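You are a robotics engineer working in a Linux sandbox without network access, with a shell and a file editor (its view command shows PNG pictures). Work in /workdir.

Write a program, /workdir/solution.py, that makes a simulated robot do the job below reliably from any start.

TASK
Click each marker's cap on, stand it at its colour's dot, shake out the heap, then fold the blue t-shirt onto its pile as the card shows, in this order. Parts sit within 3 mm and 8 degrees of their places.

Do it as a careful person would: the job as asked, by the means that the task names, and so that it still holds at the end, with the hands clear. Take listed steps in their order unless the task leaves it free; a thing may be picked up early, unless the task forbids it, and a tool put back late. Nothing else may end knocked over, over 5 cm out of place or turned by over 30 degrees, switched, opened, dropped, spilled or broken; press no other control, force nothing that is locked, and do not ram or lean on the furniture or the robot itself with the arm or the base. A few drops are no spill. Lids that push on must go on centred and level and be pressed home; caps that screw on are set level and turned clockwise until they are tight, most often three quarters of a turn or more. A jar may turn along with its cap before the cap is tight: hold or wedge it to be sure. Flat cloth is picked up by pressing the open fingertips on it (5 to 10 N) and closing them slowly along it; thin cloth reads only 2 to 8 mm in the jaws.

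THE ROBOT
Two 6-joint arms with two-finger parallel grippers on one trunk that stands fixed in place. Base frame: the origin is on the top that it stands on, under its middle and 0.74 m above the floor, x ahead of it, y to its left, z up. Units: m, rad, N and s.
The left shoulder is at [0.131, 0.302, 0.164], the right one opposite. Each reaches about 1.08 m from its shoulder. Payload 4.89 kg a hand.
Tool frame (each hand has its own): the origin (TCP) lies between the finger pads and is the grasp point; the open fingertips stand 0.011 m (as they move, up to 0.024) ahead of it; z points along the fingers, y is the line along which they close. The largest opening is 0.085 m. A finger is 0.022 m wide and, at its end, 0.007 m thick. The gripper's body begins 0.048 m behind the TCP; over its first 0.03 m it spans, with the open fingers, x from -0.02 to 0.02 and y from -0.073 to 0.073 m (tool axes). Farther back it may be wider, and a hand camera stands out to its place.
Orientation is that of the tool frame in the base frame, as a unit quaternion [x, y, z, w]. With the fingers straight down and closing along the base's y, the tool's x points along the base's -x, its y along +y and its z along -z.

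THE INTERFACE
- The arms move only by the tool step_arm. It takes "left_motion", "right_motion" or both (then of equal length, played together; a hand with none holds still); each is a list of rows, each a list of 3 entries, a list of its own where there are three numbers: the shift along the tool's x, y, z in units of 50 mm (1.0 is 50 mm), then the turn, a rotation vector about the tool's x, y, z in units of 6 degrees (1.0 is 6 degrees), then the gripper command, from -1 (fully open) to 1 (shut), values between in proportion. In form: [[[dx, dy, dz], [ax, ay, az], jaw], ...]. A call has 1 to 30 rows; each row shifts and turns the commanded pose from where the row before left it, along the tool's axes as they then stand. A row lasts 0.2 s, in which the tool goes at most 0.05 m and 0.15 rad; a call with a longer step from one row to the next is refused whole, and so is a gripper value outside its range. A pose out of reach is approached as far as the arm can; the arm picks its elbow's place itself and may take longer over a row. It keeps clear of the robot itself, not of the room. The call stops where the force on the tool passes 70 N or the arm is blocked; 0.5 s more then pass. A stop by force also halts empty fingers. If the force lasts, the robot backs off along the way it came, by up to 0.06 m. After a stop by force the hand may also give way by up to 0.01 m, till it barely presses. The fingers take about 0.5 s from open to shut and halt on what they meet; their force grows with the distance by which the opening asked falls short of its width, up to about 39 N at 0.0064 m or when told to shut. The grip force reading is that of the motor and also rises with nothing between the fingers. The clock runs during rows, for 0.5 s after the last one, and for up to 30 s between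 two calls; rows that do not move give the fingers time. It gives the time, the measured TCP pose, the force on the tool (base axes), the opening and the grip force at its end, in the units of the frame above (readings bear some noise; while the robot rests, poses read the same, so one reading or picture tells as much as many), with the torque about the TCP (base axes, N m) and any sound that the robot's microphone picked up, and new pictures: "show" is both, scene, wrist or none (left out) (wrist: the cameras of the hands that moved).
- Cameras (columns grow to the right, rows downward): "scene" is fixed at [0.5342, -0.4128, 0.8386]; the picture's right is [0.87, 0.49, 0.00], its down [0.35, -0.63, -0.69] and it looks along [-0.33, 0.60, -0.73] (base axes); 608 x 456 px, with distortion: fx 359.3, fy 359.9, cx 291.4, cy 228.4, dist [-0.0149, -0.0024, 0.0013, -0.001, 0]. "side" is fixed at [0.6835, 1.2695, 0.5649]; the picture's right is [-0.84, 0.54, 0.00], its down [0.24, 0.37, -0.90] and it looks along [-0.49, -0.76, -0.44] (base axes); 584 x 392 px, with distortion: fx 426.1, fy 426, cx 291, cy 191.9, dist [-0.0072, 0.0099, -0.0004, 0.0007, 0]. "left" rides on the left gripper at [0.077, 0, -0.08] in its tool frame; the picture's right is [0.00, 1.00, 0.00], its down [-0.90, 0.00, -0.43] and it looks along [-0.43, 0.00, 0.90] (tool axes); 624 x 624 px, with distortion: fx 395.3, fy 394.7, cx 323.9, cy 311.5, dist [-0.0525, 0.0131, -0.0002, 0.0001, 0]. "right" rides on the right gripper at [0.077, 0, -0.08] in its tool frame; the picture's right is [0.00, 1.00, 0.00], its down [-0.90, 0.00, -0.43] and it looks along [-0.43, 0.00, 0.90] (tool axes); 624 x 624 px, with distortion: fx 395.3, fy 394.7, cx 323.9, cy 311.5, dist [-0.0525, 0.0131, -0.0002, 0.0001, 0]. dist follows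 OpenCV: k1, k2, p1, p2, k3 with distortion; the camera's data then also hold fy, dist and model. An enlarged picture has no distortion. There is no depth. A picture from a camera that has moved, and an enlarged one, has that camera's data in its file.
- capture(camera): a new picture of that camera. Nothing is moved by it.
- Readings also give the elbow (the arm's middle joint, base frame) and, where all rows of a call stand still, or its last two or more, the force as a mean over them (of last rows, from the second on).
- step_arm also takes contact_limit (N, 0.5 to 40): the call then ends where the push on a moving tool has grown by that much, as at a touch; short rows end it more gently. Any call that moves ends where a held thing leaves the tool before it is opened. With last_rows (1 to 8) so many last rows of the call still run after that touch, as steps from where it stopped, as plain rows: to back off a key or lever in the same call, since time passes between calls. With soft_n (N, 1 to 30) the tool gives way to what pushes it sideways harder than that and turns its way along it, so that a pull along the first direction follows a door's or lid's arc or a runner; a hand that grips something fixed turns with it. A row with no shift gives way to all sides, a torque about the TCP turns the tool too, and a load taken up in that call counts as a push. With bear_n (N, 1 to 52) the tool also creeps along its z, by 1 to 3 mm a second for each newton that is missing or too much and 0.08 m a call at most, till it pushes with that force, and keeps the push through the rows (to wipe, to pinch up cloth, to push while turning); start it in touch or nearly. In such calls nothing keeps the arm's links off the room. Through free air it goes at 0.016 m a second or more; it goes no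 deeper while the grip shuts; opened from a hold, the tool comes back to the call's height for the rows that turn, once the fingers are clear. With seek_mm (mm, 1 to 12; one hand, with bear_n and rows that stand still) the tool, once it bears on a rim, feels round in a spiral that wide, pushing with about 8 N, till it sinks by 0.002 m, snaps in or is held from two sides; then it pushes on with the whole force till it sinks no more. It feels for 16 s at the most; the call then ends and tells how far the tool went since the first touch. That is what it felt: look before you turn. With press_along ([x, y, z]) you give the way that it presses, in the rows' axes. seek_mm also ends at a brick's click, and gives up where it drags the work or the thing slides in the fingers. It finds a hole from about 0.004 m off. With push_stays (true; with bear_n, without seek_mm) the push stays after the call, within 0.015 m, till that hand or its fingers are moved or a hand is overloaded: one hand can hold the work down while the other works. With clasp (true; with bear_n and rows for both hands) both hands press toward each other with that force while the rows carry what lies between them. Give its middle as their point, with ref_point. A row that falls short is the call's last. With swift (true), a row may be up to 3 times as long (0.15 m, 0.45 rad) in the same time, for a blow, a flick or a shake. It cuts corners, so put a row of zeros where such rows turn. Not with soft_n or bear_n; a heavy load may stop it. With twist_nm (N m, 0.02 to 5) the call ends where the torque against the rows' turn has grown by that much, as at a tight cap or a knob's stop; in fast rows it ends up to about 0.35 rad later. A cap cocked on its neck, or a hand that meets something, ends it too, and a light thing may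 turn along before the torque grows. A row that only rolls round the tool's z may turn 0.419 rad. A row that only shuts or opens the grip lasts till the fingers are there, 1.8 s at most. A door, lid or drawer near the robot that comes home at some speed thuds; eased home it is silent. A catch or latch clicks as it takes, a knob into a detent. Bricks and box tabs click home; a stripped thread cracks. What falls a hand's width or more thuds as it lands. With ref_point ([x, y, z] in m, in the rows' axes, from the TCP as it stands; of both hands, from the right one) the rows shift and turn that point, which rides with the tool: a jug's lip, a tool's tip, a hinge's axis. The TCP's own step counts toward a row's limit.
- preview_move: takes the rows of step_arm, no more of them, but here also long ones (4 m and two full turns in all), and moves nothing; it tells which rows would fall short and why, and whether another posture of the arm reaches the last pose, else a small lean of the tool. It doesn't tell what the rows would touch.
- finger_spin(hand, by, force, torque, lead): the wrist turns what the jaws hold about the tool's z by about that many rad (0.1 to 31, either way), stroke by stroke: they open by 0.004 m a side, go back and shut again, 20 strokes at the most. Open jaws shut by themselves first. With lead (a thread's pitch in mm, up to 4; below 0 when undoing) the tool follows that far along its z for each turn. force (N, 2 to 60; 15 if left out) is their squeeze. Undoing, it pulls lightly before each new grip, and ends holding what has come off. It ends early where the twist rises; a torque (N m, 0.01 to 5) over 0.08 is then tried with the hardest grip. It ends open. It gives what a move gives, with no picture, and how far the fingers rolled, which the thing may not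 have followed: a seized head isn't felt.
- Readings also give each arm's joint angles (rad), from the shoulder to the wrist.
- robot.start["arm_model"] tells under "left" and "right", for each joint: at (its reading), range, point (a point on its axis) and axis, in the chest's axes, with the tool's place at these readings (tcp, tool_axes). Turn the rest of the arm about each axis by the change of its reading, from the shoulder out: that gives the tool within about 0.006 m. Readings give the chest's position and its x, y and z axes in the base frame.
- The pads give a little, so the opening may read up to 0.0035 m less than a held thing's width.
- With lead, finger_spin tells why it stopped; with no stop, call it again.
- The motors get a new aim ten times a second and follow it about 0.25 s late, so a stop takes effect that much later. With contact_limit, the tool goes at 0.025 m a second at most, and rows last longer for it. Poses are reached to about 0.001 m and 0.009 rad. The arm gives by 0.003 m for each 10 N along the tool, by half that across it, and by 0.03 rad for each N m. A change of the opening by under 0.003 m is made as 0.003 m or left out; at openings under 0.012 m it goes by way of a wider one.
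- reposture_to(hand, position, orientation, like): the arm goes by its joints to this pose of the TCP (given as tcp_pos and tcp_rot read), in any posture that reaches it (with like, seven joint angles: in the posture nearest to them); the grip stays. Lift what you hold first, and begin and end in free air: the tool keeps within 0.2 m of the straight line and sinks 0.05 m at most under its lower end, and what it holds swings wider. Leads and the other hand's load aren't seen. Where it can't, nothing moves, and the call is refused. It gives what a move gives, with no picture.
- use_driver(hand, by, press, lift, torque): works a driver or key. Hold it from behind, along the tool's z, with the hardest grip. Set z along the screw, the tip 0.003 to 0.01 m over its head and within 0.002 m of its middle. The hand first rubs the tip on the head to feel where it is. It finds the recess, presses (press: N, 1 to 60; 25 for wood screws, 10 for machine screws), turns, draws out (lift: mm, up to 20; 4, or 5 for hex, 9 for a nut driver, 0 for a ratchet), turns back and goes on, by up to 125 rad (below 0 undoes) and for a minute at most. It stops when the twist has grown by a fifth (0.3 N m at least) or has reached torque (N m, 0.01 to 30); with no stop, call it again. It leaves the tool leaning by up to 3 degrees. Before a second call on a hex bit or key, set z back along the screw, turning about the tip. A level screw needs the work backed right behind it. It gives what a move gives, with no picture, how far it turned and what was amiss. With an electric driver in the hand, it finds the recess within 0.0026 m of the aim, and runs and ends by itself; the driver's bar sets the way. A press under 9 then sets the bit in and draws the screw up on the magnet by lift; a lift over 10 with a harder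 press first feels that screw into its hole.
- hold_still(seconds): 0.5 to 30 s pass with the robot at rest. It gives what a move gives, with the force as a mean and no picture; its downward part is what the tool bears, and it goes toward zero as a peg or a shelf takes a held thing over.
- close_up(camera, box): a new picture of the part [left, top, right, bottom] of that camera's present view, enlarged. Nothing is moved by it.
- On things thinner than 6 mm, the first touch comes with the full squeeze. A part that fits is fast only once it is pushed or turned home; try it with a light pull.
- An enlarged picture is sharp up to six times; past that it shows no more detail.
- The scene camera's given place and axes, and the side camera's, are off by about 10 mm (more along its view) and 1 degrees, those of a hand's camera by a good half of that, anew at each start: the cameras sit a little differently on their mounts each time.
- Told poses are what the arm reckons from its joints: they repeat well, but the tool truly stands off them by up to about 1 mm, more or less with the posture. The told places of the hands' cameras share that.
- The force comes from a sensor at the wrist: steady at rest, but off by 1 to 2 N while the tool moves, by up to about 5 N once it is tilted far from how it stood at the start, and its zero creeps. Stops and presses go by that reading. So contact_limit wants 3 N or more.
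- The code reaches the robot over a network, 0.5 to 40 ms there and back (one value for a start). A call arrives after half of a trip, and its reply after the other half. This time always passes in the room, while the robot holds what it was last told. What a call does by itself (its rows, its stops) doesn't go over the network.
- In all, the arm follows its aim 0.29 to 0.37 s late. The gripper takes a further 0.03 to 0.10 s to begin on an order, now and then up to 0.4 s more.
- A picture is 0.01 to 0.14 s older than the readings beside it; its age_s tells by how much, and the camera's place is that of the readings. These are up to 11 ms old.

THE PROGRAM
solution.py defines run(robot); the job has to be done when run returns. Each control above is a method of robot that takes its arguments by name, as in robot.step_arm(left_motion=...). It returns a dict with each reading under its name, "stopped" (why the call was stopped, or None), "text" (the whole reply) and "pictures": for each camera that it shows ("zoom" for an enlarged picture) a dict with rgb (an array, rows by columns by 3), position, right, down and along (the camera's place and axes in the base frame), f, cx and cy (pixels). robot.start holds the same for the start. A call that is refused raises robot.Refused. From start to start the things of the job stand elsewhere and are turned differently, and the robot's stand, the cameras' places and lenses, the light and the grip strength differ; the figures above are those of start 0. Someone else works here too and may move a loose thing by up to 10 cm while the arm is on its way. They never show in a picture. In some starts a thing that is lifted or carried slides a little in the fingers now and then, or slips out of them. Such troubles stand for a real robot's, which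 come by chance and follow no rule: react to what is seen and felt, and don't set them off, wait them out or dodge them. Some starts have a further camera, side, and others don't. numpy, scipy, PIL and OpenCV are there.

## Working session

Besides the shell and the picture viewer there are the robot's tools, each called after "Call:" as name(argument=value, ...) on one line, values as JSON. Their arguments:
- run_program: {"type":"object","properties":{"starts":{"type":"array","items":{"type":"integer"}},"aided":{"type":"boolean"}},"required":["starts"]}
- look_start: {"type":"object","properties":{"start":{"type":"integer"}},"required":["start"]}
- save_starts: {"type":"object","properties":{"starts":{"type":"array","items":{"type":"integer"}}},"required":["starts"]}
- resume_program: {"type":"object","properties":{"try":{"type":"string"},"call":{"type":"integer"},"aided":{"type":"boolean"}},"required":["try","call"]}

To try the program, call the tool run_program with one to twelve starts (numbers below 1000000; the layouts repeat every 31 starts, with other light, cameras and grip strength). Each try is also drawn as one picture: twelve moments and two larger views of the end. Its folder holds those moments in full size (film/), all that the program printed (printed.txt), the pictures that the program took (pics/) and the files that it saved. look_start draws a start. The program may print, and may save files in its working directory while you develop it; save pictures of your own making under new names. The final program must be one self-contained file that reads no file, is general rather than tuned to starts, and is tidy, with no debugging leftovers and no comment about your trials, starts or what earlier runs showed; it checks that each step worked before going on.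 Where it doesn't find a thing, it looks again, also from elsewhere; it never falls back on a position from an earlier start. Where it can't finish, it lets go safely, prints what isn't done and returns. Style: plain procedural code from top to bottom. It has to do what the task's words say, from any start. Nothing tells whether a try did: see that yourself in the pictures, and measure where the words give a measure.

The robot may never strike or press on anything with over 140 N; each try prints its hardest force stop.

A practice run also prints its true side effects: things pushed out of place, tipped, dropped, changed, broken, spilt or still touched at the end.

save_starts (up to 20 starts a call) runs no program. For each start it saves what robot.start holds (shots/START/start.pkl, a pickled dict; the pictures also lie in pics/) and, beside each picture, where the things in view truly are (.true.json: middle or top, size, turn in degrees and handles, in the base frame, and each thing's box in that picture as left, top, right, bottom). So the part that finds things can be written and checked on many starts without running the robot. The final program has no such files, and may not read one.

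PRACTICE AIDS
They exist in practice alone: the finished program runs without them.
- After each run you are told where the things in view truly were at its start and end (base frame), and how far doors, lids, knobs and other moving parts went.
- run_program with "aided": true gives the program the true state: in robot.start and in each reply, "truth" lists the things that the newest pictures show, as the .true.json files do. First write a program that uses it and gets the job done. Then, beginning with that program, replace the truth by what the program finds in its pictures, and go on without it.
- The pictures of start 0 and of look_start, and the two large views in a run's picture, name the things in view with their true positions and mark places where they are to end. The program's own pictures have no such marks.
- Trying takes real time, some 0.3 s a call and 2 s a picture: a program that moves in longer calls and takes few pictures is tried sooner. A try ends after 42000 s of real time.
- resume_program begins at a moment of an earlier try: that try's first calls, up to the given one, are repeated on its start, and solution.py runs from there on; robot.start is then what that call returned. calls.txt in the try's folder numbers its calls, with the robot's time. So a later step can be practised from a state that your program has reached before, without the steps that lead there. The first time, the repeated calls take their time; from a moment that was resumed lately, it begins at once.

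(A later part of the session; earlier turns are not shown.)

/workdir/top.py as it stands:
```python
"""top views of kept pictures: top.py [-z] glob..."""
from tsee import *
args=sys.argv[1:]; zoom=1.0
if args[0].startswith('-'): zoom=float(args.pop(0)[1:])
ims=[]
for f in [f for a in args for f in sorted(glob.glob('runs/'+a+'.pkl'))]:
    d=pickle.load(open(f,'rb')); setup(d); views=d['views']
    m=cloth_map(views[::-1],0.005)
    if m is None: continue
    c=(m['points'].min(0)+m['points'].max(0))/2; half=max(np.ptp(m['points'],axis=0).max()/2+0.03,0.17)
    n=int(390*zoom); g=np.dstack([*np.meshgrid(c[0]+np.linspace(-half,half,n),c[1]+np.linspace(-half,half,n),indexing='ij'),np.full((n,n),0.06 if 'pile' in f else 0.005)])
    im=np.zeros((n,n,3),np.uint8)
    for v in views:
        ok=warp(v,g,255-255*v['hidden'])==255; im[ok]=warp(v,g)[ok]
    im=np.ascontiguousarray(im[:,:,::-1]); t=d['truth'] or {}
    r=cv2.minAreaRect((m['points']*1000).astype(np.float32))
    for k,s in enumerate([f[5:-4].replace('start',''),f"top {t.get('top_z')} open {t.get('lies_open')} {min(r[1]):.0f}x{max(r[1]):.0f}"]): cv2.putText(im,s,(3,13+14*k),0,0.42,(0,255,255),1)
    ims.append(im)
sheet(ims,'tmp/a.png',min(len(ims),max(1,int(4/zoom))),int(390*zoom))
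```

```bash
cd /workdir && cat src/see.py src/fold.py src/f2.py src/f3.py src/z3.py
```

```text
CELL = 0.002
CORNER, CELLS = np.array([-0.3, -0.35]), (500, 800)
HALF_SHIRT = np.array([(0, 0), (0, 0.17), (0.28, 0.175), (0.268, 0.21), (0.359, 0.274), (0.438, 0.152), (0.473, 0.074), (0.486, 0.06), (0.476, 0)])


def hidden_in(v, pile):
    """Where in the picture the robot, or the pile, hides what lies on the table."""
    hidden = np.zeros(v["rgb"].shape[:2], np.uint8)
    for hand, side in zip(HANDS, (-1, 1)):
        foot = np.array([at(ARM_BASE * side, z) * [side, 1, 1] for z in (0.03, 0.1, 0.17)])
        for centres, radii in [(arm(hand, *pose(hand))[2], ARM_RADII), hand_balls(*pose(hand), opening(hand)), (foot, np.full(3, 0.072))]:
            for pixel, depth, radius in zip(project(v, centres), (centres - v["place"]) @ v["axes"][:, 2], radii):
                if depth > 1.5 * radius and np.abs(pixel).max() < 2000:
                    cv2.circle(hidden, pixel.astype(int).tolist(), int(6 + 1.12 * v["lens"][0, 0] * radius / depth), 1, -1)
    corners = np.array(list(itertools.product(*(boxes()[4] + [[-0.012], [0.012]]).T)))
    if pile and ((corners - v["place"]) @ v["axes"][:, 2]).min() > 0.02:
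        cv2.fillConvexPoly(hidden, cv2.convexHull(project(v, corners).astype(np.int32)), 1)
    return hidden


def glance(hand, pile=True):
    v = snap(hand)
    return dict(v, hidden=hidden_in(v, pile))


def is_blue(rgb):
    a, b = chroma(cv2.GaussianBlur(rgb, (0, 0), 0.8))
    return (b > 0.10) & (b - a > 0.28) & (a < 0.02) & (rgb.max(-1) > 20)


def cloth_map(views, z):
    """The shirt as seen from above at the level z: which cells are seen, and how far each lies outside the shirt's outline."""
    grid = np.dstack([*(CORNER[:, None, None] + CELL * np.indices(CELLS)), np.full(CELLS, z)])
    rgb, seen = np.zeros((*CELLS, 3), np.uint8), np.zeros(CELLS, bool)
    for v in views:
        new = warp(v, grid, 255 - 255 * v["hidden"]) == 255
        rgb[new & ~seen], seen = warp(v, grid)[new & ~seen], seen | new
    distance, nearest = ndimage.distance_transform_edt(~seen, return_indices=True)
    blue = is_blue(rgb[tuple(nearest)]) & (distance < 0.03 / CELL)
    labels, count = ndimage.label(ndimage.binary_opening(ndimage.binary_fill_holes(ndimage.binary_closing(blue, iterations=2))))
    areas = ndimage.sum(seen, labels, range(1, count + 1)) * CELL ** 2
    if not count or areas.max() < 0.004:
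        return None
    body = labels == 1 + areas.argmax()
    outside = np.where(body, 0.5 - ndimage.distance_transform_edt(body), ndimage.distance_transform_edt(~body) - 0.5) * CELL
    return {"rgb": rgb, "seen": seen, "body": body & seen, "outside": outside, "points": CORNER + CELL * np.argwhere(body & seen)}


def read(m, layer, points):
    return ndimage.map_coordinates(m[layer].astype(np.float32, copy=False), ((np.asarray(points)[..., :2] - CORNER) / CELL).T, order=1, mode="nearest")


def on_shirt(lie, u, w, z=0.0):
    """The point that lies u up from the middle of the hem and w to its right, for a shirt that lies at (x, y, angle)."""
    return at(lie, z) + np.multiply.outer(u, flat(lie[2])) + np.multiply.outer(w, flat(lie[2] - math.pi / 2))


def in_shirt(lie, points):
    offset = np.asarray(points)[..., :2] - lie[:2]
    return offset @ flat(lie[2])[:2], offset @ flat(lie[2] - math.pi / 2)[:2]


def outline(sides):
    """Points (u, w) along these sides of the flat shirt, a centimetre apart, and the way out from each."""
    legs = [(np.linspace(a, b, math.ceil(np.linalg.norm(b - a) / 0.01), endpoint=False), unit((b - a)[::-1] * [-1, 1])) for a, b in zip(HALF_SHIRT, HALF_SHIRT[1:])]
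    edge, out = np.vstack([points for points, _ in legs]), np.vstack([np.tile(way, (len(points), 1)) for points, way in legs])
    return np.vstack([edge * [1, s] for s in sides]), np.vstack([out * [1, s] for s in sides])


def refine(m, lie, edge):
    """The lie near this one at which the edge best follows the shirt's outline, and the misses at those of its points that are seen."""
    seen = read(m, "seen", on_shirt(lie, *edge.T)) > 0.5
    fit = least_squares(lambda x: read(m, "outside", on_shirt(x, *edge[seen].T)), lie, x_scale=[1, 1, 4], diff_step=1e-3, loss="cauchy", f_scale=0.005, max_nfev=30)
    return fit.x, np.where(seen, read(m, "outside", on_shirt(fit.x, *edge.T)), np.nan)


def match(m, edge, out):
    """The lie, anywhere and at any angle, at which the edge best follows the shirt's outline, and its misses."""
    low, high = ((m["points"].min(0) - 0.05 - CORNER) / CELL).astype(int).clip(0), ((m["points"].max(0) + 0.05 - CORNER) / CELL).astype(int)
    signs = np.where(m["body"], 1.0, -1.0 * m["seen"])[low[0]:high[0]:2, low[1]:high[1]:2].astype(np.float32)
    middle, best = edge.mean(0), (-np.inf,)
    for angle in np.arange(0, 360, 5) * DEG:
        kernel = np.zeros((181, 181), np.float32)
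        for offset in (-0.03, -0.016, -0.006, 0.006, 0.016):
            cells = np.round(on_shirt((0, 0, angle), *(edge - middle + offset * out).T)[:, :2] / (2 * CELL)).astype(int) + 90
            np.add.at(kernel, tuple(cells.T), 1 if offset < 0 else -1.5)
        scores = cv2.filter2D(np.pad(signs, 1, constant_values=-1), -1, kernel, borderType=cv2.BORDER_REPLICATE)[1:-1, 1:-1]
        place = CORNER + CELL * (low + 2 * np.array(np.unravel_index(scores.argmax(), scores.shape)))
        best = max(best, (scores.max(), np.r_[on_shirt((*place, angle), *-middle)[:2], angle]), key=lambda b: b[0])
    return refine(m, best[1], edge)


def agreement(misses, within):
    """The share of an edge that lies so near the outline, where unseen points count half."""
    unseen = np.isnan(misses)
    return ((np.abs(misses[~unseen]) < within).sum() + 0.5 * unseen.sum()) / len(misses)


def side_piece(side):
    edge, out = outline([side])
    part = (np.abs(edge[:, 1]) > 0.1) & (edge[:, 0] > 0.02)
    return edge[part], out[part]


def print_area(m):
    """How much of the yellow and red print shows on the shirt, in square metres."""
    a, b = chroma(m["rgb"])
    inner = m["body"] & (m["outside"] < -0.008)
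    return float(((b - a)[inner] < np.median((b - a)[m["body"]]) - 0.7).sum() * CELL ** 2)


def find_collar(m, lie):
    """The lie near this one at which the shirt's neck follows the outline, and how well it does."""
    edge, out = outline([1, -1])
    neck = np.abs(edge[:, 1]) < 0.085
    edge, neck = edge[neck & (edge[:, 0] > 0.4)], on_shirt(lie, 0.476, 0)
    best = (np.inf,)
    for angle in lie[2] + np.arange(-14, 15, 2) * DEG:
        origins = on_shirt((*neck[:2], angle), *np.meshgrid(np.arange(-0.06, 0.061, 0.003) - 0.476, np.arange(-0.04, 0.041, 0.003))).reshape(-1, 1, 3)
        misses = read(m, "outside", (origins + on_shirt((0, 0, angle), *edge.T)).reshape(-1, 3)).reshape(len(origins), -1)
        scores = np.minimum(np.abs(misses), 0.01).mean(1) + 0.002 * (angle - lie[2]) ** 2
        best = min(best, (scores.min(), np.r_[origins[scores.argmin(), 0, :2], angle]), key=lambda b: b[0])
    return best[1], best[0]


ASIDE = (vec(-0.1, 0.9, 0.3), tool(250, 0), OPEN)
HALF_WIDTH, HOLD_WIDTH, COLLAR = 0.105, 0.075, 0.473


def overview(other):
    return lookout("left", vec(0.31, 0.53, 0) + S["shift"], 0.62, (270, 300, 240, 330), other)


def inspect(tag, z=0.003):
    """The shirt on the table, seen by both hands' cameras."""
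    approach({"left": overview(rest()), "right": (*rest(), OPEN)})
    views = [glance("left")]
    approach({"left": ASIDE, "right": lookout("right", vec(0.31, 0.38, 0) + S["shift"], 0.48, (100, 120, 80, 140), ASIDE)})
    views.append(glance("right"))
    keep(tag, views)
    return cloth_map(views, z)


def ways(lie):
    """The directions up the shirt and to its right."""
    return flat(lie[2]), flat(lie[2] - math.pi / 2)


def edge_at(m, point, way, depth=0.004):
    """The spot just inside the shirt's outline on a line through the point, on the side to which the way leads."""
    line_ = at(point, 0) + np.arange(-0.06, 0.06, 0.001)[:, None] * way
    inside = np.flatnonzero(read(m, "outside", line_) < 0)
    if not len(inside):
        raise Stuck("the shirt's edge isn't where it should be")
    return line_[inside[-1]] - depth * way


def on_table(spot):
    return np.minimum(spot, at(S["table"][1] - 0.012, 0))


def farthest(m, way):
    """The spot just inside the shirt's outline that lies farthest along a way."""
    end = at(m["points"][(m["points"] @ way[:2]).argmax()], 0)
    return end + 0.008 * inward(m, end)


def hanging_length():
    """How far the shirt hangs down from the left hand."""
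    top = tip_of("left")
    approach({"right": lookout("right", at(top, 0.3), 0.5, (90, 75, 105), None, (80, 70, 60))})
    v = glance("right")
    keep("hang", [v])
    heights, across = np.arange(top[2] - 0.15, 0.03, -0.004), unit(np.cross(top - v["place"], Z))
    grid = at(top, 0) + heights[:, None, None] * Z + np.arange(-0.16, 0.16, 0.004)[:, None] * across
    labels, count = ndimage.label(ndimage.binary_opening(is_blue(warp(v, grid)) & (warp(v, grid, v["hidden"]) == 0), iterations=2))
    if not count:
        raise Stuck("the shirt doesn't hang from the hand")
    return top[2] - heights[(labels == 1 + np.bincount(labels.ravel())[1:].argmax()).any(1)].min()


def over_the_edge(span, z):
    edge, y = S["table"][1, 0], max(0.24, 0.26 + S["shift"][1])
    return {"right": vec(edge + 0.04, y, z), "left": vec(edge + 0.02, y + span, z)}


def stretch(span):
    """Draws the shirt taut between the hands beyond the table's front edge, and shakes it. Gives the distance between the hands."""
    slack = over_the_edge(span - 0.04, 0.37)
    follow(plan({h: [at(tip_of(h), max(0.22, tip_of(h)[2] + 0.05)), slack[h]] for h in HANDS}))
    follow(plan({"right": [slack["right"]], "left": [slack["left"] + 0.2 * Y]}), step=0.005, contact_limit=3)
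    span = np.linalg.norm(tip_of("left") - tip_of("right")) - 0.012
    print("span", span)
    follow(plan({h: [p] for h, p in over_the_edge(span, 0.37).items()}))
    shake(HANDS, 0.09, 2)
    return span


def shake_out(m, spot):
    """Shakes the shirt from this spot, takes its lowest corner with the right hand, shakes it between both and draws it onto the table."""
    edge, dy = S["table"][1, 0], S["shift"][1]
    tail, way = vec(edge - 0.15, max(0.31 + dy, 0.31), 0), flat(110 * DEG)
    follow(pinch(m, {"left": [spot, at(spot, 0.3), at((spot + tail) / 2 + 0.08 * X, 0.6), at(tail + 0.07 * way, 0.66)]}, width=0.03))
    shake(["left"], 0.10, 3)
    length = hanging_length()
    print("hang length", length)
    follow(plan({"left": [at(tail, length + 0.02), at(tail + 0.10 * way, length - 0.06), at(tail + 0.40 * way, max(0.05, length - 0.33))]}))
    approach({"right": lookout("right", tail + 0.08 * way, 0.35, (90, 110, 70))})
    views = [glance("right")]
    keep("tail", views)
    m = cloth_map(views, 0.005)
    spot = on_table(farthest(m, -way))
    pinch(m, {"right": [spot, at(spot, 0.22), over_the_edge(length, 0.37)["right"]]})
    span = stretch(length)
    end = vec(edge - 0.18 + 0.27 * max(dy, 0), max(0.29, 0.27 + dy), 0)
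    rights = [over_the_edge(span, 0.14)["right"], at(end + 0.10 * X, 0.07), at(end, 0.012)]
    follow(plan({"right": rights, "left": [r + span * flat(angle * DEG) for r, angle in zip(rights, (93, 113, 134 + 45 * max(dy, 0)))]}))
    p, R = pose("left")
    go({"left": (p, R, 0.03), "rows": 3}, {"left": (p + 0.07 * Z, R)})


def best_lie():
    """Where the spread shirt fits best between the board, the left arm's foot and the table's edges."""
    edge = outline([1, -1])[0]

    def space(lie):
        points = on_shirt(lie, *edge.T)
        (x, y), near = S["table"][1] - points[:, :2].max(0), points[:, 1].min() - boxes()[0, 1, 1]
        return min(np.hypot(points[:, 0] - ARM_BASE[0], points[:, 1] + ARM_BASE[1]).min() - 0.075, (x + 0.04) / 3, (y + 0.02) / 1.5, near - 0.005)

    return max((vec(S["table"][1, 0] - 0.008 - 0.17 * math.sin(angle * DEG), y + S["shift"][1], angle * DEG)
                for angle in range(92, 108, 2) for y in np.arange(0.25, 0.35, 0.01)), key=space)


def hem_hold(m, lie, side):
    up, out = ways(lie)[0], side * ways(lie)[1]
    near = m["points"][np.linalg.norm(m["points"] - on_shirt(lie, 0, 0.17 * side)[:2], axis=1) < 0.1]
    return on_table(edge_at(m, at(near[(near @ (out - up)[:2]).argmax()], 0) + 0.016 * up, out))


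def cuff_hold(m, lie, side, u):
    """A spot on the cuff, so far up the shirt, and the way out from it."""
    out = on_shirt((0, 0, lie[2]), -0.575, 0.818 * side)
    return on_table(edge_at(m, on_shirt(lie, u, side * (0.21 + 0.7 * (u - 0.268))), out)), out


def spread(m, lie, side):
    """Lifts the shirt by the hem corner and the sleeve of this side, shakes it and draws it flat over the table's front edge."""
    spots, goal = {"left": cuff_hold(m, lie, side, 0.345)[0]}, best_lie()
    if opening("right") > 0.01:
        spots["right"] = hem_hold(m, lie, side)
    pinch(m, {h: [spot, at(spot, 0.22), over_the_edge(0.35, 0.37)[h]] for h, spot in spots.items()})
    span = stretch(0.35)
    up, out = ways(goal)
    ends = {"right": on_shirt(goal, 0.01, -0.162)}
    ends["left"] = ends["right"] + span * (0.965 * up - 0.262 * out)
    high = over_the_edge(span, 0.16)
    lay(plan({h: stroked([high[h], at(end + 0.35 * out, 0.11), at(end + 0.08 * out, 0.05), at(end, 0.007)], -0.03 * out) for h, end in ends.items()}), 0.048)


def fold_side(m, lie, side):
    """Folds this side of the shirt, with its sleeve, onto the back."""
    out = side * ways(lie)[1]
    cuff, off_cuff = cuff_hold(m, lie, side, V["cuff"])
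    tracks = {}
    for hand, spot, turn, stroke in [("right", hem_hold(m, lie, side), 0, -out), ("left", cuff, V["turn"] * side, off_cuff - 2 * (off_cuff @ out) * out)]:
        flap = side * in_shirt(lie, spot)[1] - HALF_WIDTH
        arc = [np.r_[spot - across * flap * out + (0.014 + up * flap * V["arc"]) * Z, turn * across / 2] for across, up in [(0.5, 0.7), (1.4, 0.75), (2, 0)]]
        tracks[hand] = [spot] + stroked(arc, 0.045 * stroke)
    lay(pinch(m, tracks, {"right": out, "left": off_cuff if V["turn"] else out}))


def strip_edge():
    return np.clip(outline([1, -1])[0], [-1, -HALF_WIDTH], [1, HALF_WIDTH])

VARS = {44: dict(src="022_start0/v04_diag.pkl", long=0.345, rise=0.10), 45: dict(src="022_start2/v04_diag.pkl", long=0.345, rise=0.10),
        46: dict(src="022_start0/v04_diag.pkl", long=0.365, rise=0.075), 47: dict(src="022_start2/v04_diag.pkl", long=0.365, rise=0.075)}


def spread(m, lie, side):
    """Lifts the shirt by the hem corner and the sleeve of this side, shakes it and draws it flat over the table's front edge."""
    spots, goal = {"left": cuff_hold(m, lie, side, 0.345)[0]}, best_lie()
    up, out = ways(goal)
    def both(right, along, slope):
        return {"right": right, "left": right + V["long"] * along + V["rise"] * (math.sin(slope * DEG) * Z - math.cos(slope * DEG) * out)}
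    first = over_the_edge(0, 0.37)["right"]
    hang = both(first, flat(93 * DEG), 90)
    pinch(m, {h: [spot, at(spot, 0.22), hang[h]] for h, spot in spots.items()})
    follow(plan({h: [at(tip_of(h), 0.22), hang[h]] for h in HANDS}))
    shake(HANDS, 0.09, 2)
    film("hang", [("scene", (0, 0, 456, 456))])
    end = on_shirt(goal, 0.012, -0.162)
    stops = [both(at(first, 0.14), flat(95 * DEG), 90), both(at(end + 0.33 * out, 0.10), up, 60), both(at(end + 0.2 * out, 0.06), up, 25), both(at(end + 0.06 * out, 0.035), up, 8), both(at(end, 0.007), up, 0)]
    lay(plan({h: stroked([s[h] for s in stops], -0.03 * out) for h in HANDS}), 0.048)


def run(robot):
    global V
    begin(robot)
    V = VARS[RUN]
    def job():
        m = old_map(V["src"], 0.003)
        (lie, miss), side = max([(match(m, *side_piece(s)), s) for s in (1, -1)], key=lambda r: agreement(r[0][1], 0.008))
        spread(m, lie, side)
        m = inspect("flat")
        lie, miss = match(m, *outline([1, -1]))
        print("flat", best_lie(), lie, agreement(miss, 0.012), print_area(m))
    guarded(job)

VARS = {50: dict(src="046_start0/v01_flat.pkl", cuff=0.33, turn=70, apex=0.92, more=0.004, pull=0.008, film=HANDS),
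        51: dict(src="046_start0/v01_flat.pkl", cuff=0.315, turn=70, apex=1.1, more=0.0, pull=0.015)}


def fold_side(m, lie, side):
    up, out = ways(lie)[0], side * ways(lie)[1]
    cuff, off_cuff = cuff_hold(m, lie, side, V["cuff"])
    tracks = {}
    for hand, spot, turn, pull, stroke in [("right", hem_hold(m, lie, side), 0, -0.5 * V["pull"], -out), ("left", cuff, V["turn"] * side, V["pull"], off_cuff - 2 * (off_cuff @ out) * out)]:
        flap = side * in_shirt(lie, spot)[1] - HALF_WIDTH + V["more"]
        print(hand, in_shirt(lie, spot), flap)
        arc = [np.r_[spot - across * flap * out + pull * up + (0.007 * across + high * flap) * Z, turn * across / 2] for across, high in [(1, V["apex"]), (2, 0)]]
        tracks[hand] = [spot] + stroked(arc, 0.03 * stroke)
    lay(pinch(m, tracks, {"right": out, "left": off_cuff}), 0.025)


def run(robot):
    global V
    begin(robot)
    V = VARS[RUN]
    def job():
        m = old_map(V["src"], 0.003)
        FILM.update(V.get("film", ()))
        lie, miss = match(m, *outline([1, -1]))
        fold_side(m, lie, -1)
        approach({"left": overview(rest()), "right": (*rest(), OPEN)})
        views = [glance("left")]
        keep("one", views)
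        if _LOG:
            m = cloth_map(views, 0.003)
        fold_side(m, lie, 1)
        inspect("strip")
    guarded(job)


HEAP = {0: 205, 1: 180, 2: 160, 3: 140}


def run(robot):
    global V
    begin(robot)
    V = {}
    try:
        quick_setup()
        pretend_slid()
        approach({"left": (*aim(vec(0.02, 0.95, -0.04) + S["shift"], tool(200, 5), 0.36), OPEN), "right": (*rest(), OPEN)})
        views = [glance("left")]
        keep("heap", views)
        m = cloth_map(views, -0.03)
        way = flat(HEAP[START % 4] * DEG)
        shake_out(m, at(edge_at(m, at(m["points"].mean(0), 0) + 0.09 * way, way, 0.008), -0.04))
        approach({"left": overview(None)})
        views = [glance("left")]
        keep("diag", views)
        m = cloth_map(views, 0.003)
        (lie, miss), side = max([(match(m, *side_piece(s)), s) for s in (1, -1)], key=lambda r: agreement(r[0][1], 0.008))
        print("diag", lie, side, agreement(miss, 0.008), print_area(m), "goal", best_lie(), "hem at", in_shirt(lie, tip_of("right")))
        if agreement(miss, 0.008) < 0.7 or np.linalg.norm(on_shirt(lie, 0, 0.17 * side) - tip_of("right")) > 0.06:
            return
        FILM.update(HANDS)
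        spread(m, lie, side)
        m = inspect("flat")
        lie, miss = match(m, *outline([1, -1]))
        print("flat", lie, agreement(miss, 0.012), print_area(m))
    except Exception as e:
        import traceback
        print("CRASH", traceback.format_exc()[-700:])
        say("end")
```

```bash
cd /workdir && python both.py 058 1.3 && cat runs/058_start0/log.txt | cut -c1-330 && cat runs/059_start0/log.txt | cut -c1-330; cat both.py
```

```text
[0.336 0.287 1.721] {'right': array([0.251, 0.292, 0.   ]), 'left': array([0.435, 0.326, 0.   ])} {'right': np.float64(-0.09350000000000007), 'left': np.float64(0.0935)} [0.48 0.   1.85]
[took] t=189.1 wall=27 | l [0.436, 0.326, 0.028] F[-0.5, -0.1, 7.5] w0.0255 | r [0.253, 0.289, 0.029] F[0.1, -0.9, 4.7] w0.0255
[took] t=196.1 wall=104 | l [0.436, 0.326, 0.028] F[-1.8, 0.0, 11.1] w0.0069 | r [0.253, 0.291, 0.027] F[1.2, 0.1, 11.3] w0.0023
pinch right [0.252 0.293 0.001] [118.  30.] left [0.435 0.326 0.005] [99. -0.] cost 8
[dragged] t=201.5 wall=159 | l [0.498, 0.275, 0.23] F[-0.1, -0.2, -0.4] w0.0028 | r [0.318, 0.23, 0.231] F[0.3, 0.6, 0.3] w0.0023
dragged [0.475 0.023 1.815] [0.361 0.482 0.   ]
[half] t=218.4 wall=262 | l [-0.101, 0.901, 0.302] F[0.1, 0.3, -0.2] w0.0851 | r [0.318, 0.33, 0.391] F[0.1, 0.4, -0.2] w0.0851
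   truth half {'corners': [[0.508, 0.332, 0.021], [0.42, 0.564, 0.011], [0.26, 0.51, 0.003], [0.327, 0.273, 0.012]], 'top_z': 0.036, 'own_corners': [[0.395, 0.555, 0.002], [0.312, 0.515, 0.01], [0.419, 0.367, 0.012], [0.365, 0.437, 0.018]], 'lies_open': 0.28, 'neck': [0.348, 0.499, 0.002]}
114 218.4 s capture
[0.336 0.287 1.721] {'right': array([0.251, 0.292, 0.   ]), 'left': array([0.435, 0.326, 0.   ])} {'right': np.float64(-0.09350000000000007), 'left': np.float64(0.0935)} [0.48 0.   1.85]
[took] t=189.1 wall=27 | l [0.436, 0.326, 0.028] F[-0.5, -0.1, 7.5] w0.0255 | r [0.253, 0.289, 0.029] F[0.1, -0.9, 4.7] w0.0255
[took] t=196.1 wall=104 | l [0.436, 0.326, 0.028] F[-1.8, 0.0, 11.1] w0.0069 | r [0.253, 0.291, 0.027] F[1.2, 0.1, 11.3] w0.0023
pinch right [0.252 0.293 0.001] [118.  30.] left [0.435 0.326 0.005] [99. -0.] cost 8
[dragged] t=201.5 wall=159 | l [0.498, 0.275, 0.23] F[-0.1, -0.2, -0.4] w0.0028 | r [0.318, 0.23, 0.231] F[0.3, 0.6, 0.3] w0.0023
   truth dragged {'corners': [[0.517, 0.279, 0.026], [0.453, 0.496, 0.006], [0.299, 0.484, 0.002], [0.329, 0.215, 0.047]], 'top_z': 0.214, 'own_corners': [[0.472, 0.254, 0.196], [0.375, 0.242, 0.199], [0.421, 0.342, 0.013], [0.373, 0.407, 0.036]], 'lies_open': 0.29, 'neck': [0.36, 0.486, 0.002]}
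dragged [0.475 0.023 1.815] [0.361 0.482 0.   ]
   truth over l [0.454 0.494 0.026] [99.  0.] r [0.272 0.449 0.026] [119.  45.] [[0.425, 0.476, 0.032], [0.314, 0.475, 0.043]] [0.348, 0.5, 0.002] 0.045
   truth back l [0.454 0.494 0.077] [99.  0.] r [0.29  0.417 0.063] [119.  45.] [[0.395, 0.555, 0.002], [0.312, 0.515, 0.01]] [0.348, 0.499, 0.002] 0.036
[half] t=218.4 wall=262 | l [-0.101, 0.901, 0.302] F[0.1, 0.3, -0.2] w0.0851 | r [0.318, 0.33, 0.391] F[0.1, 0.4, -0.2] w0.0851
   truth half {'corners': [[0.508, 0.332, 0.021], [0.42, 0.564, 0.011], [0.26, 0.51, 0.003], [0.327, 0.273, 0.012]], 'top_z': 0.036, 'own_corners': [[0.395, 0.555, 0.002], [0.312, 0.515, 0.01], [0.419, 0.367, 0.012], [0.365, 0.437, 0.018]], 'lies_open': 0.28, 'neck': [0.348, 0.499, 0.002]}
[0.336 0.287 1.721] {'left': array([0.251, 0.292, 0.   ]), 'right': array([0.435, 0.326, 0.   ])} {'left': np.float64(-0.09350000000000007), 'right': np.float64(0.0935)} [0.48 0.   1.85]
[took] t=188.8 wall=28 | l [0.251, 0.295, 0.029] F[0.1, -1.0, 5.0] w0.0265 | r [0.435, 0.326, 0.027] F[-0.8, -1.9, 8.5] w0.0265
[took] t=195.9 wall=122 | l [0.252, 0.295, 0.029] F[1.4, 0.7, 5.4] w0.0032 | r [0.434, 0.326, 0.028] F[-1.8, -0.1, 10.1] w0.0060
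pinch left [0.253 0.291 0.003] [99. 15.] right [0.435 0.326 0.004] [98.  0.] cost 5
[dragged] t=200.6 wall=193 | l [0.317, 0.226, 0.23] F[1.6, 0.4, -0.5] w0.0032 | r [0.498, 0.281, 0.23] F[-1.0, -0.4, 0.4] w0.0032
   truth dragged {'corners': [[0.5, 0.273, 0.214], [0.43, 0.487, 0.006], [0.277, 0.468, 0.002], [0.32, 0.208, 0.217]], 'top_z': 0.221, 'own_corners': [[0.474, 0.265, 0.21], [0.37, 0.233, 0.203], [0.405, 0.332, 0.013], [0.354, 0.395, 0.036]], 'lies_open': 0.27, 'neck': [0.337, 0.473, 0.002]}
dragged [0.47  0.013 1.85 ] [0.339 0.467 0.   ]
   truth over l [0.253 0.433 0.026] [99. 45.] r [0.432 0.483 0.027] [99. 30.] [[0.402, 0.473, 0.03], [0.303, 0.45, 0.027]] [0.334, 0.475, 0.002] 0.052
   truth back l [0.258 0.396 0.062] [98. 45.] r [0.436 0.457 0.071] [99. 30.] [[0.373, 0.518, 0.025], [0.297, 0.5, 0.025]] [0.334, 0.474, 0.002] 0.048
[half] t=218.5 wall=293 | l [-0.099, 0.901, 0.3] F[0.6, 0.1, -0.7] w0.0851 | r [0.318, 0.329, 0.39] F[0.3, 0.3, 0.0] w0.0851
   truth half {'corners': [[0.485, 0.322, 0.026], [0.421, 0.543, 0.025], [0.237, 0.481, 0.029], [0.305, 0.266, 0.019]], 'top_z': 0.048, 'own_corners': [[0.373, 0.518, 0.025], [0.297, 0.5, 0.025], [0.403, 0.34, 0.012], [0.35, 0.409, 0.017]], 'lies_open': 0.27, 'neck': [0.334, 0.474, 0.002]}
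"""both.py run [zoom]: the run's sheet beside its top views"""
import cv2,glob,numpy as np,sys,os
r=sys.argv[1]
os.system(f"python top.py -{sys.argv[2] if len(sys.argv)>2 else 1.0} '{r}*/v*'")
a=cv2.imread('tmp/a.png'); f=glob.glob(f'runs/{r}*/sheet.png')
if f:
    b=cv2.imread(f[0]); w=max(a.shape[1],b.shape[1]); pad=lambda x: np.pad(x,((0,0),(0,w-x.shape[1]),(0,0)))
    cv2.imwrite('tmp/a.png',np.vstack([pad(b),pad(a)]))
os.system(f"grep -h -v -e '^   truth' -e pressed runs/{r}*/log.txt | cut -c1-210; grep -h '^   truth' runs/{r}*/log.txt | tail -1; tail -qn1 runs/{r}*/calls.txt")
```

View /workdir/tmp/a.png

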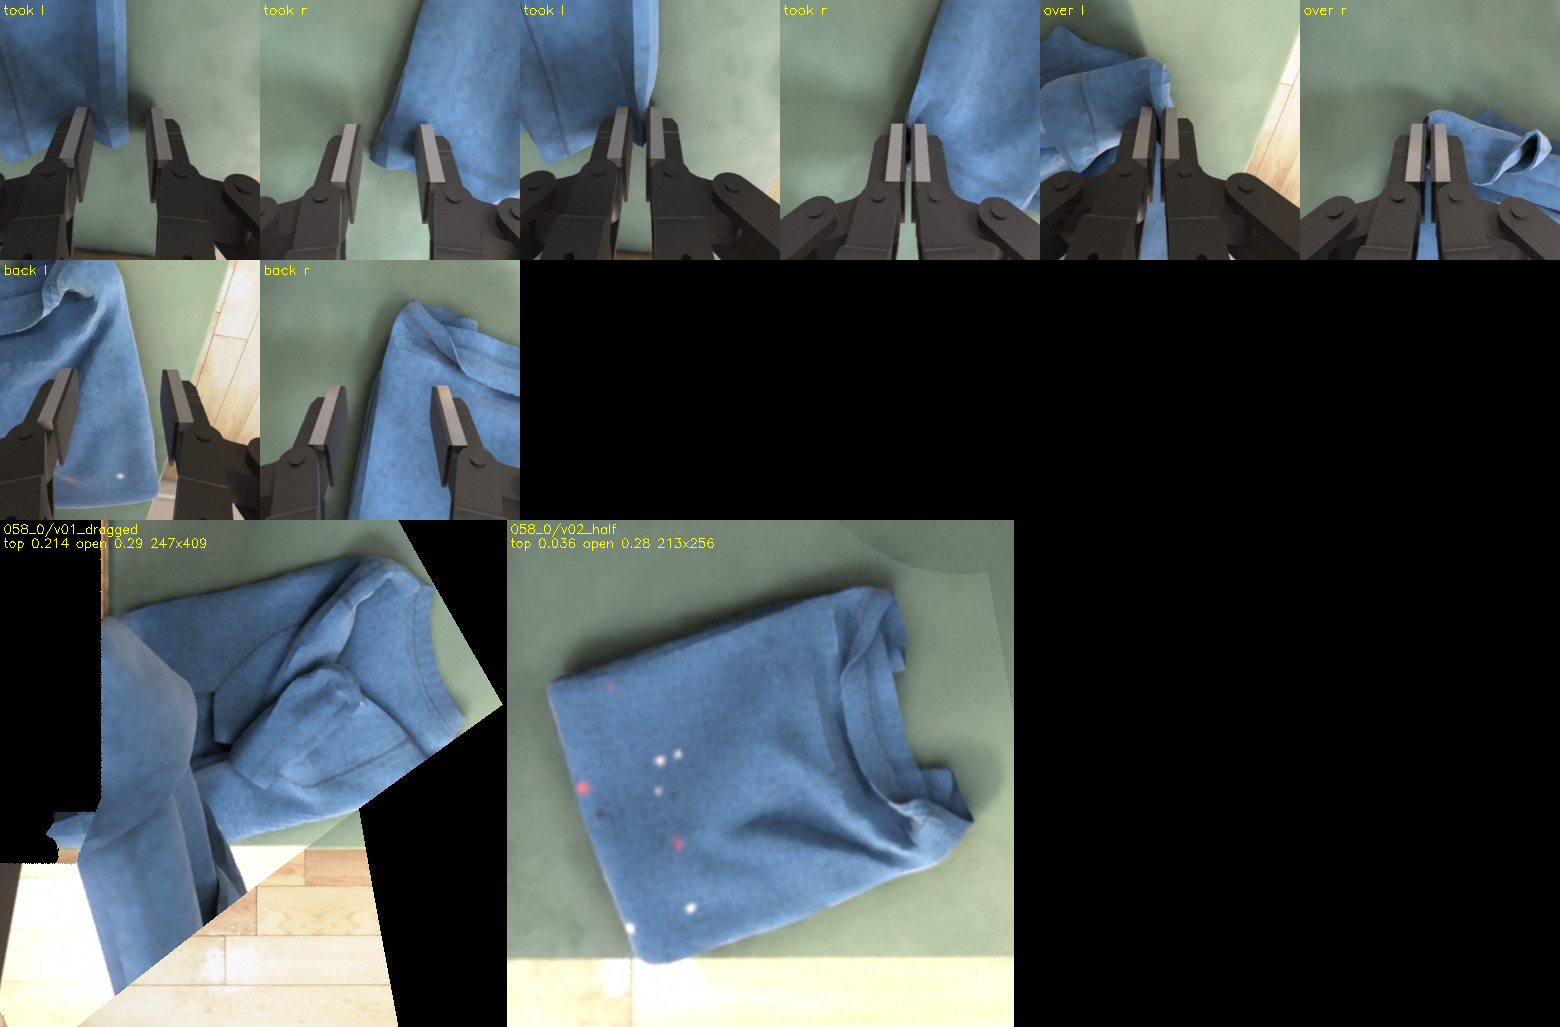

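```bash
cd /workdir && python both.py 059 1.3 >/dev/null; cat src/e7.py src/e9.py
```

```text
VARS = {35: dict(kind="peel", src="032_start2/v02_after.pkl", film=HANDS), 36: dict(kind="pat", src="033_start2/v01_pile.pkl")}
SCENE = [("scene", (230, 60, 530, 360))]


def look_at_pile():
    centre = vec(0.35, 0.081, 0.06) + S["shift"]
    approach({"left": ASIDE, "right": lookout("right", centre, 0.36, (120, 140, 100, 160), ASIDE)})
    views = [glance("right", False)]
    approach({"right": lookout("right", centre, 0.36, (100, 120, 80), ASIDE, (65, 55))})
    views.append(glance("right", False))
    keep("pile", views[:1])
    if _LOG:
        cv2.imwrite("oblique.png", views[1]["rgb"][:, :, ::-1])


def by_side(m, lie):
    up, out = ways(lie)
    us = in_shirt(lie, m["points"])[0]
    centre, tracks = vec(0.35, 0.081, 0.05) + S["shift"], {}
    spots = {h: edge_at(m, on_shirt(lie, u, -HALF_WIDTH), -out, 0.006) for h, u in (("left", us.max() - 0.05), ("right", us.min() + 0.02))}
    span, mid = np.linalg.norm(spots["left"] - spots["right"]), (spots["left"] + spots["right"]) / 2
    turn = 180 - lie[2] / DEG
    for (h, spot), s, x in zip(spots.items(), (1, -1), (-0.122 + 0.05, -0.122 + 0.05 + span)):
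        tracks[h] = [spot + 0.003 * Z, at(spot + 0.09 * out, 0.12), at(spot + 0.16 * out, 0.3)]
        tracks[h] += [np.r_[vec(0.42, 0.25, 0.32) + s * span / 2 * flat(lie[2] + turn * DEG / 2), turn / 2]]
        tracks[h] += stroked([np.r_[centre + vec(x, y, z), turn] for y, z in [(-0.12, 0.26), (-0.12, 0.205), (-0.01, 0.105), (0.092, 0.022)]], 0.02 * Y)
    legs = pinch(m, tracks, {h: out for h in HANDS}, 0.03)
    follow(legs[:4], 0.035)
    film("hang", SCENE)
    lay(legs[4:], 0.025)


def by_end(m, lie):
    up, out = ways(lie)
    us = in_shirt(lie, m["points"])[0]
    centre, tracks = vec(0.35, 0.081, 0.05) + S["shift"], {}
    spots = {h: edge_at(m, on_shirt(lie, us.max() - 0.05, s * HALF_WIDTH), s * out, 0.006) for h, s in (("left", -1), ("right", 1))}
    span = np.linalg.norm(spots["left"] - spots["right"]) - 0.012
    turn = -lie[2] / DEG
    for (h, spot), s in zip(spots.items(), (1, -1)):
        tracks[h] = [spot + 0.003 * Z, at(spot - 0.09 * up, 0.12), at(spot - 0.16 * up, 0.3)]
        tracks[h] += [np.r_[vec(0.46, 0.25, 0.32) + s * span / 2 * flat(lie[2] + math.pi / 2 + turn * DEG / 2), turn / 2]]
        tracks[h] += stroked([np.r_[centre + vec(x, s * span / 2, z), turn] for x, z in [(0.135, 0.26), (0.135, 0.2), (0.03, 0.105), (-0.075, 0.022)]], -0.03 * X)
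    legs = pinch(m, tracks, {h: out for h in HANDS}, 0.03)
    follow(legs[:4], 0.035)
    film("hang", SCENE)
    lay(legs[4:], 0.025)


def peel(m, lie):
    up, out = ways(lie)
    us = in_shirt(lie, m["points"])[0]
    centre, tracks = vec(0.35, 0.081, 0.05) + S["shift"], {}
    spots = {h: edge_at(m, on_shirt(lie, u, HALF_WIDTH), out, d) for h, u, d in (("left", us.max() - 0.055, 0.018), ("right", us.min() + 0.05, 0.008))}
    span = np.linalg.norm(spots["left"] - spots["right"])
    r, a0 = spots["right"], math.atan2(*(spots["left"] - spots["right"])[1::-1]) / DEG
    rights = [(r + vec(-0.03, 0, 0.05), a0 + 8), (r + vec(-0.05, 0, 0.075), 135), (r + vec(-0.04, -0.03, 0.10), 165), (centre + vec(0.09, 0.05, 0.07), 180), (centre + vec(0.09, -0.05, 0.045), 180), (centre + vec(0.09, -0.095, 0.022), 180)]
    for h, k in (("left", 1), ("right", 0)):
        tracks[h] = [spots[h] + 0.003 * Z] + stroked([np.r_[p + k * span * flat(a * DEG), a - a0] for p, a in rights], -0.02 * Y)
    legs = pinch(m, tracks, {h: out for h in HANDS}, 0.036)
    follow(legs[:3], 0.025)
    film("hang", SCENE)
    lay(legs[3:], 0.025)


def pat():
    centre = vec(0.35, 0.081, 0.05) + S["shift"]
    R = tool(0, 0)
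    travel("right", centre + vec(0, -0.05, 0.12), tool(180, 0), 0.0)
    R = tool(180, 0)
    for x, y in [(-0.06, -0.055), (-0.02, -0.055), (0.02, -0.055), (0.06, -0.055), (0.09, -0.06), (0.06, -0.02), (0.0, -0.02)]:
        p = centre + vec(x, y, 0.0235)
        go({"right": (p + 0.055 * Z, R, 0.02)}, {"right": (p + 0.008 * Z, R), "step": 0.02})
        say("pat")
        go({"right": (p + 0.055 * Z, R)})


def run(robot):
    global V
    begin(robot)
    V = VARS[RUN]
    def job():
        m = old_map(V["src"], 0.01)
        FILM.update(V.get("film", ()))
        lie = np.array([0.457, 0.031, 1.659])
        peel(m, lie) if V["kind"] == "peel" else pat()
        look_at_pile()
    guarded(job)

SRC = "032_start2/v02_after.pkl"
VARS = {39: dict(kind="end", film=HANDS), 40: dict(kind="side", side=-1), 41: dict(kind="side", side=1)}
SCENE = [("scene", (230, 60, 530, 360))]


def look_at_pile():
    centre = vec(0.35, 0.081, 0.06) + S["shift"]
    approach({"left": ASIDE, "right": lookout("right", centre, 0.40, (120, 140, 100, 160), ASIDE)})
    views = [glance("right", False)]
    approach({"right": lookout("right", centre, 0.36, (100, 120, 80), ASIDE, (65, 55))})
    views.append(glance("right", False))
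    keep("pile", views[:1])
    if _LOG:
        cv2.imwrite("oblique.png", views[1]["rgb"][:, :, ::-1])


def by_side(m, lie, side):
    up, out = ways(lie)
    us = in_shirt(lie, m["points"])[0]
    centre, tracks = vec(0.35, 0.081, 0.05) + S["shift"], {}
    spots = {h: edge_at(m, on_shirt(lie, u, side * HALF_WIDTH), side * out, 0.008) for h, u in (("left", us.max() - 0.05), ("right", us.min() + 0.025))}
    span = np.linalg.norm(spots["left"] - spots["right"])
    turn = 180 - lie[2] / DEG
    for (h, spot), s, x in zip(spots.items(), (1, -1), (-0.122 + 0.045, -0.122 + 0.045 + span)):
        tracks[h] = [spot + 0.002 * Z, at(spot - 0.07 * side * out, 0.14), at(spot - 0.10 * side * out, 0.3)]
        tracks[h] += [np.r_[vec(0.44, 0.27 if side < 0 else 0.34, 0.32) + s * span / 2 * flat(lie[2] + turn * DEG / 2), turn / 2]]
        tracks[h] += stroked([np.r_[centre + vec(x, -side * y, z), turn] for y, z in [(-0.15, 0.27), (-0.15, 0.22), (-0.08, 0.195), (0.01, 0.115), (0.097, 0.022)]], -0.02 * side * Y)
    legs = pinch(m, tracks, {h: out for h in HANDS}, 0.034)
    follow(legs[:4], 0.035)
    film("hang", SCENE)
    lay(legs[4:], 0.025)


def by_end(m, lie):
    up, out = ways(lie)
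    us, ws = in_shirt(lie, m["points"])
    band = ws[np.abs(us - (us.max() - 0.045)) < 0.005]
    centre, tracks = vec(0.35, 0.081, 0.05) + S["shift"], {}
    spots = {h: edge_at(m, on_shirt(lie, us.max() - 0.02, w), up, 0.012) for h, w in (("left", band.min() + 0.03), ("right", band.max() - 0.02))}
    span = np.linalg.norm(spots["left"] - spots["right"])
    print(spots, span)
    turn = -lie[2] / DEG
    for (h, spot), s in zip(spots.items(), (1, -1)):
        tracks[h] = [spot + 0.001 * Z, at(spot - 0.07 * up, 0.14), at(spot - 0.13 * up, 0.3)]
        tracks[h] += [np.r_[vec(0.48, 0.25, 0.32) + s * span / 2 * flat(lie[2] + math.pi / 2 + turn * DEG / 2), turn / 2]]
        tracks[h] += stroked([np.r_[centre + vec(x, s * span / 2, z), turn] for x, z in [(0.165, 0.28), (0.165, 0.225), (0.09, 0.205), (-0.005, 0.12), (-0.098, 0.022)]], -0.02 * X)
    legs = pinch(m, tracks, {h: up for h in HANDS}, 0.04)
    follow(legs[:4], 0.035)
    film("hang", SCENE)
    lay(legs[4:], 0.025)


def run(robot):
    global V
    begin(robot)
    V = VARS[RUN]
    def job():
        m = old_map(SRC, 0.01)
        FILM.update(V.get("film", ()))
        lie = np.array([0.457, 0.031, 1.659])
        by_end(m, lie) if V["kind"] == "end" else by_side(m, lie, V["side"])
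        look_at_pile()
    guarded(job)
```

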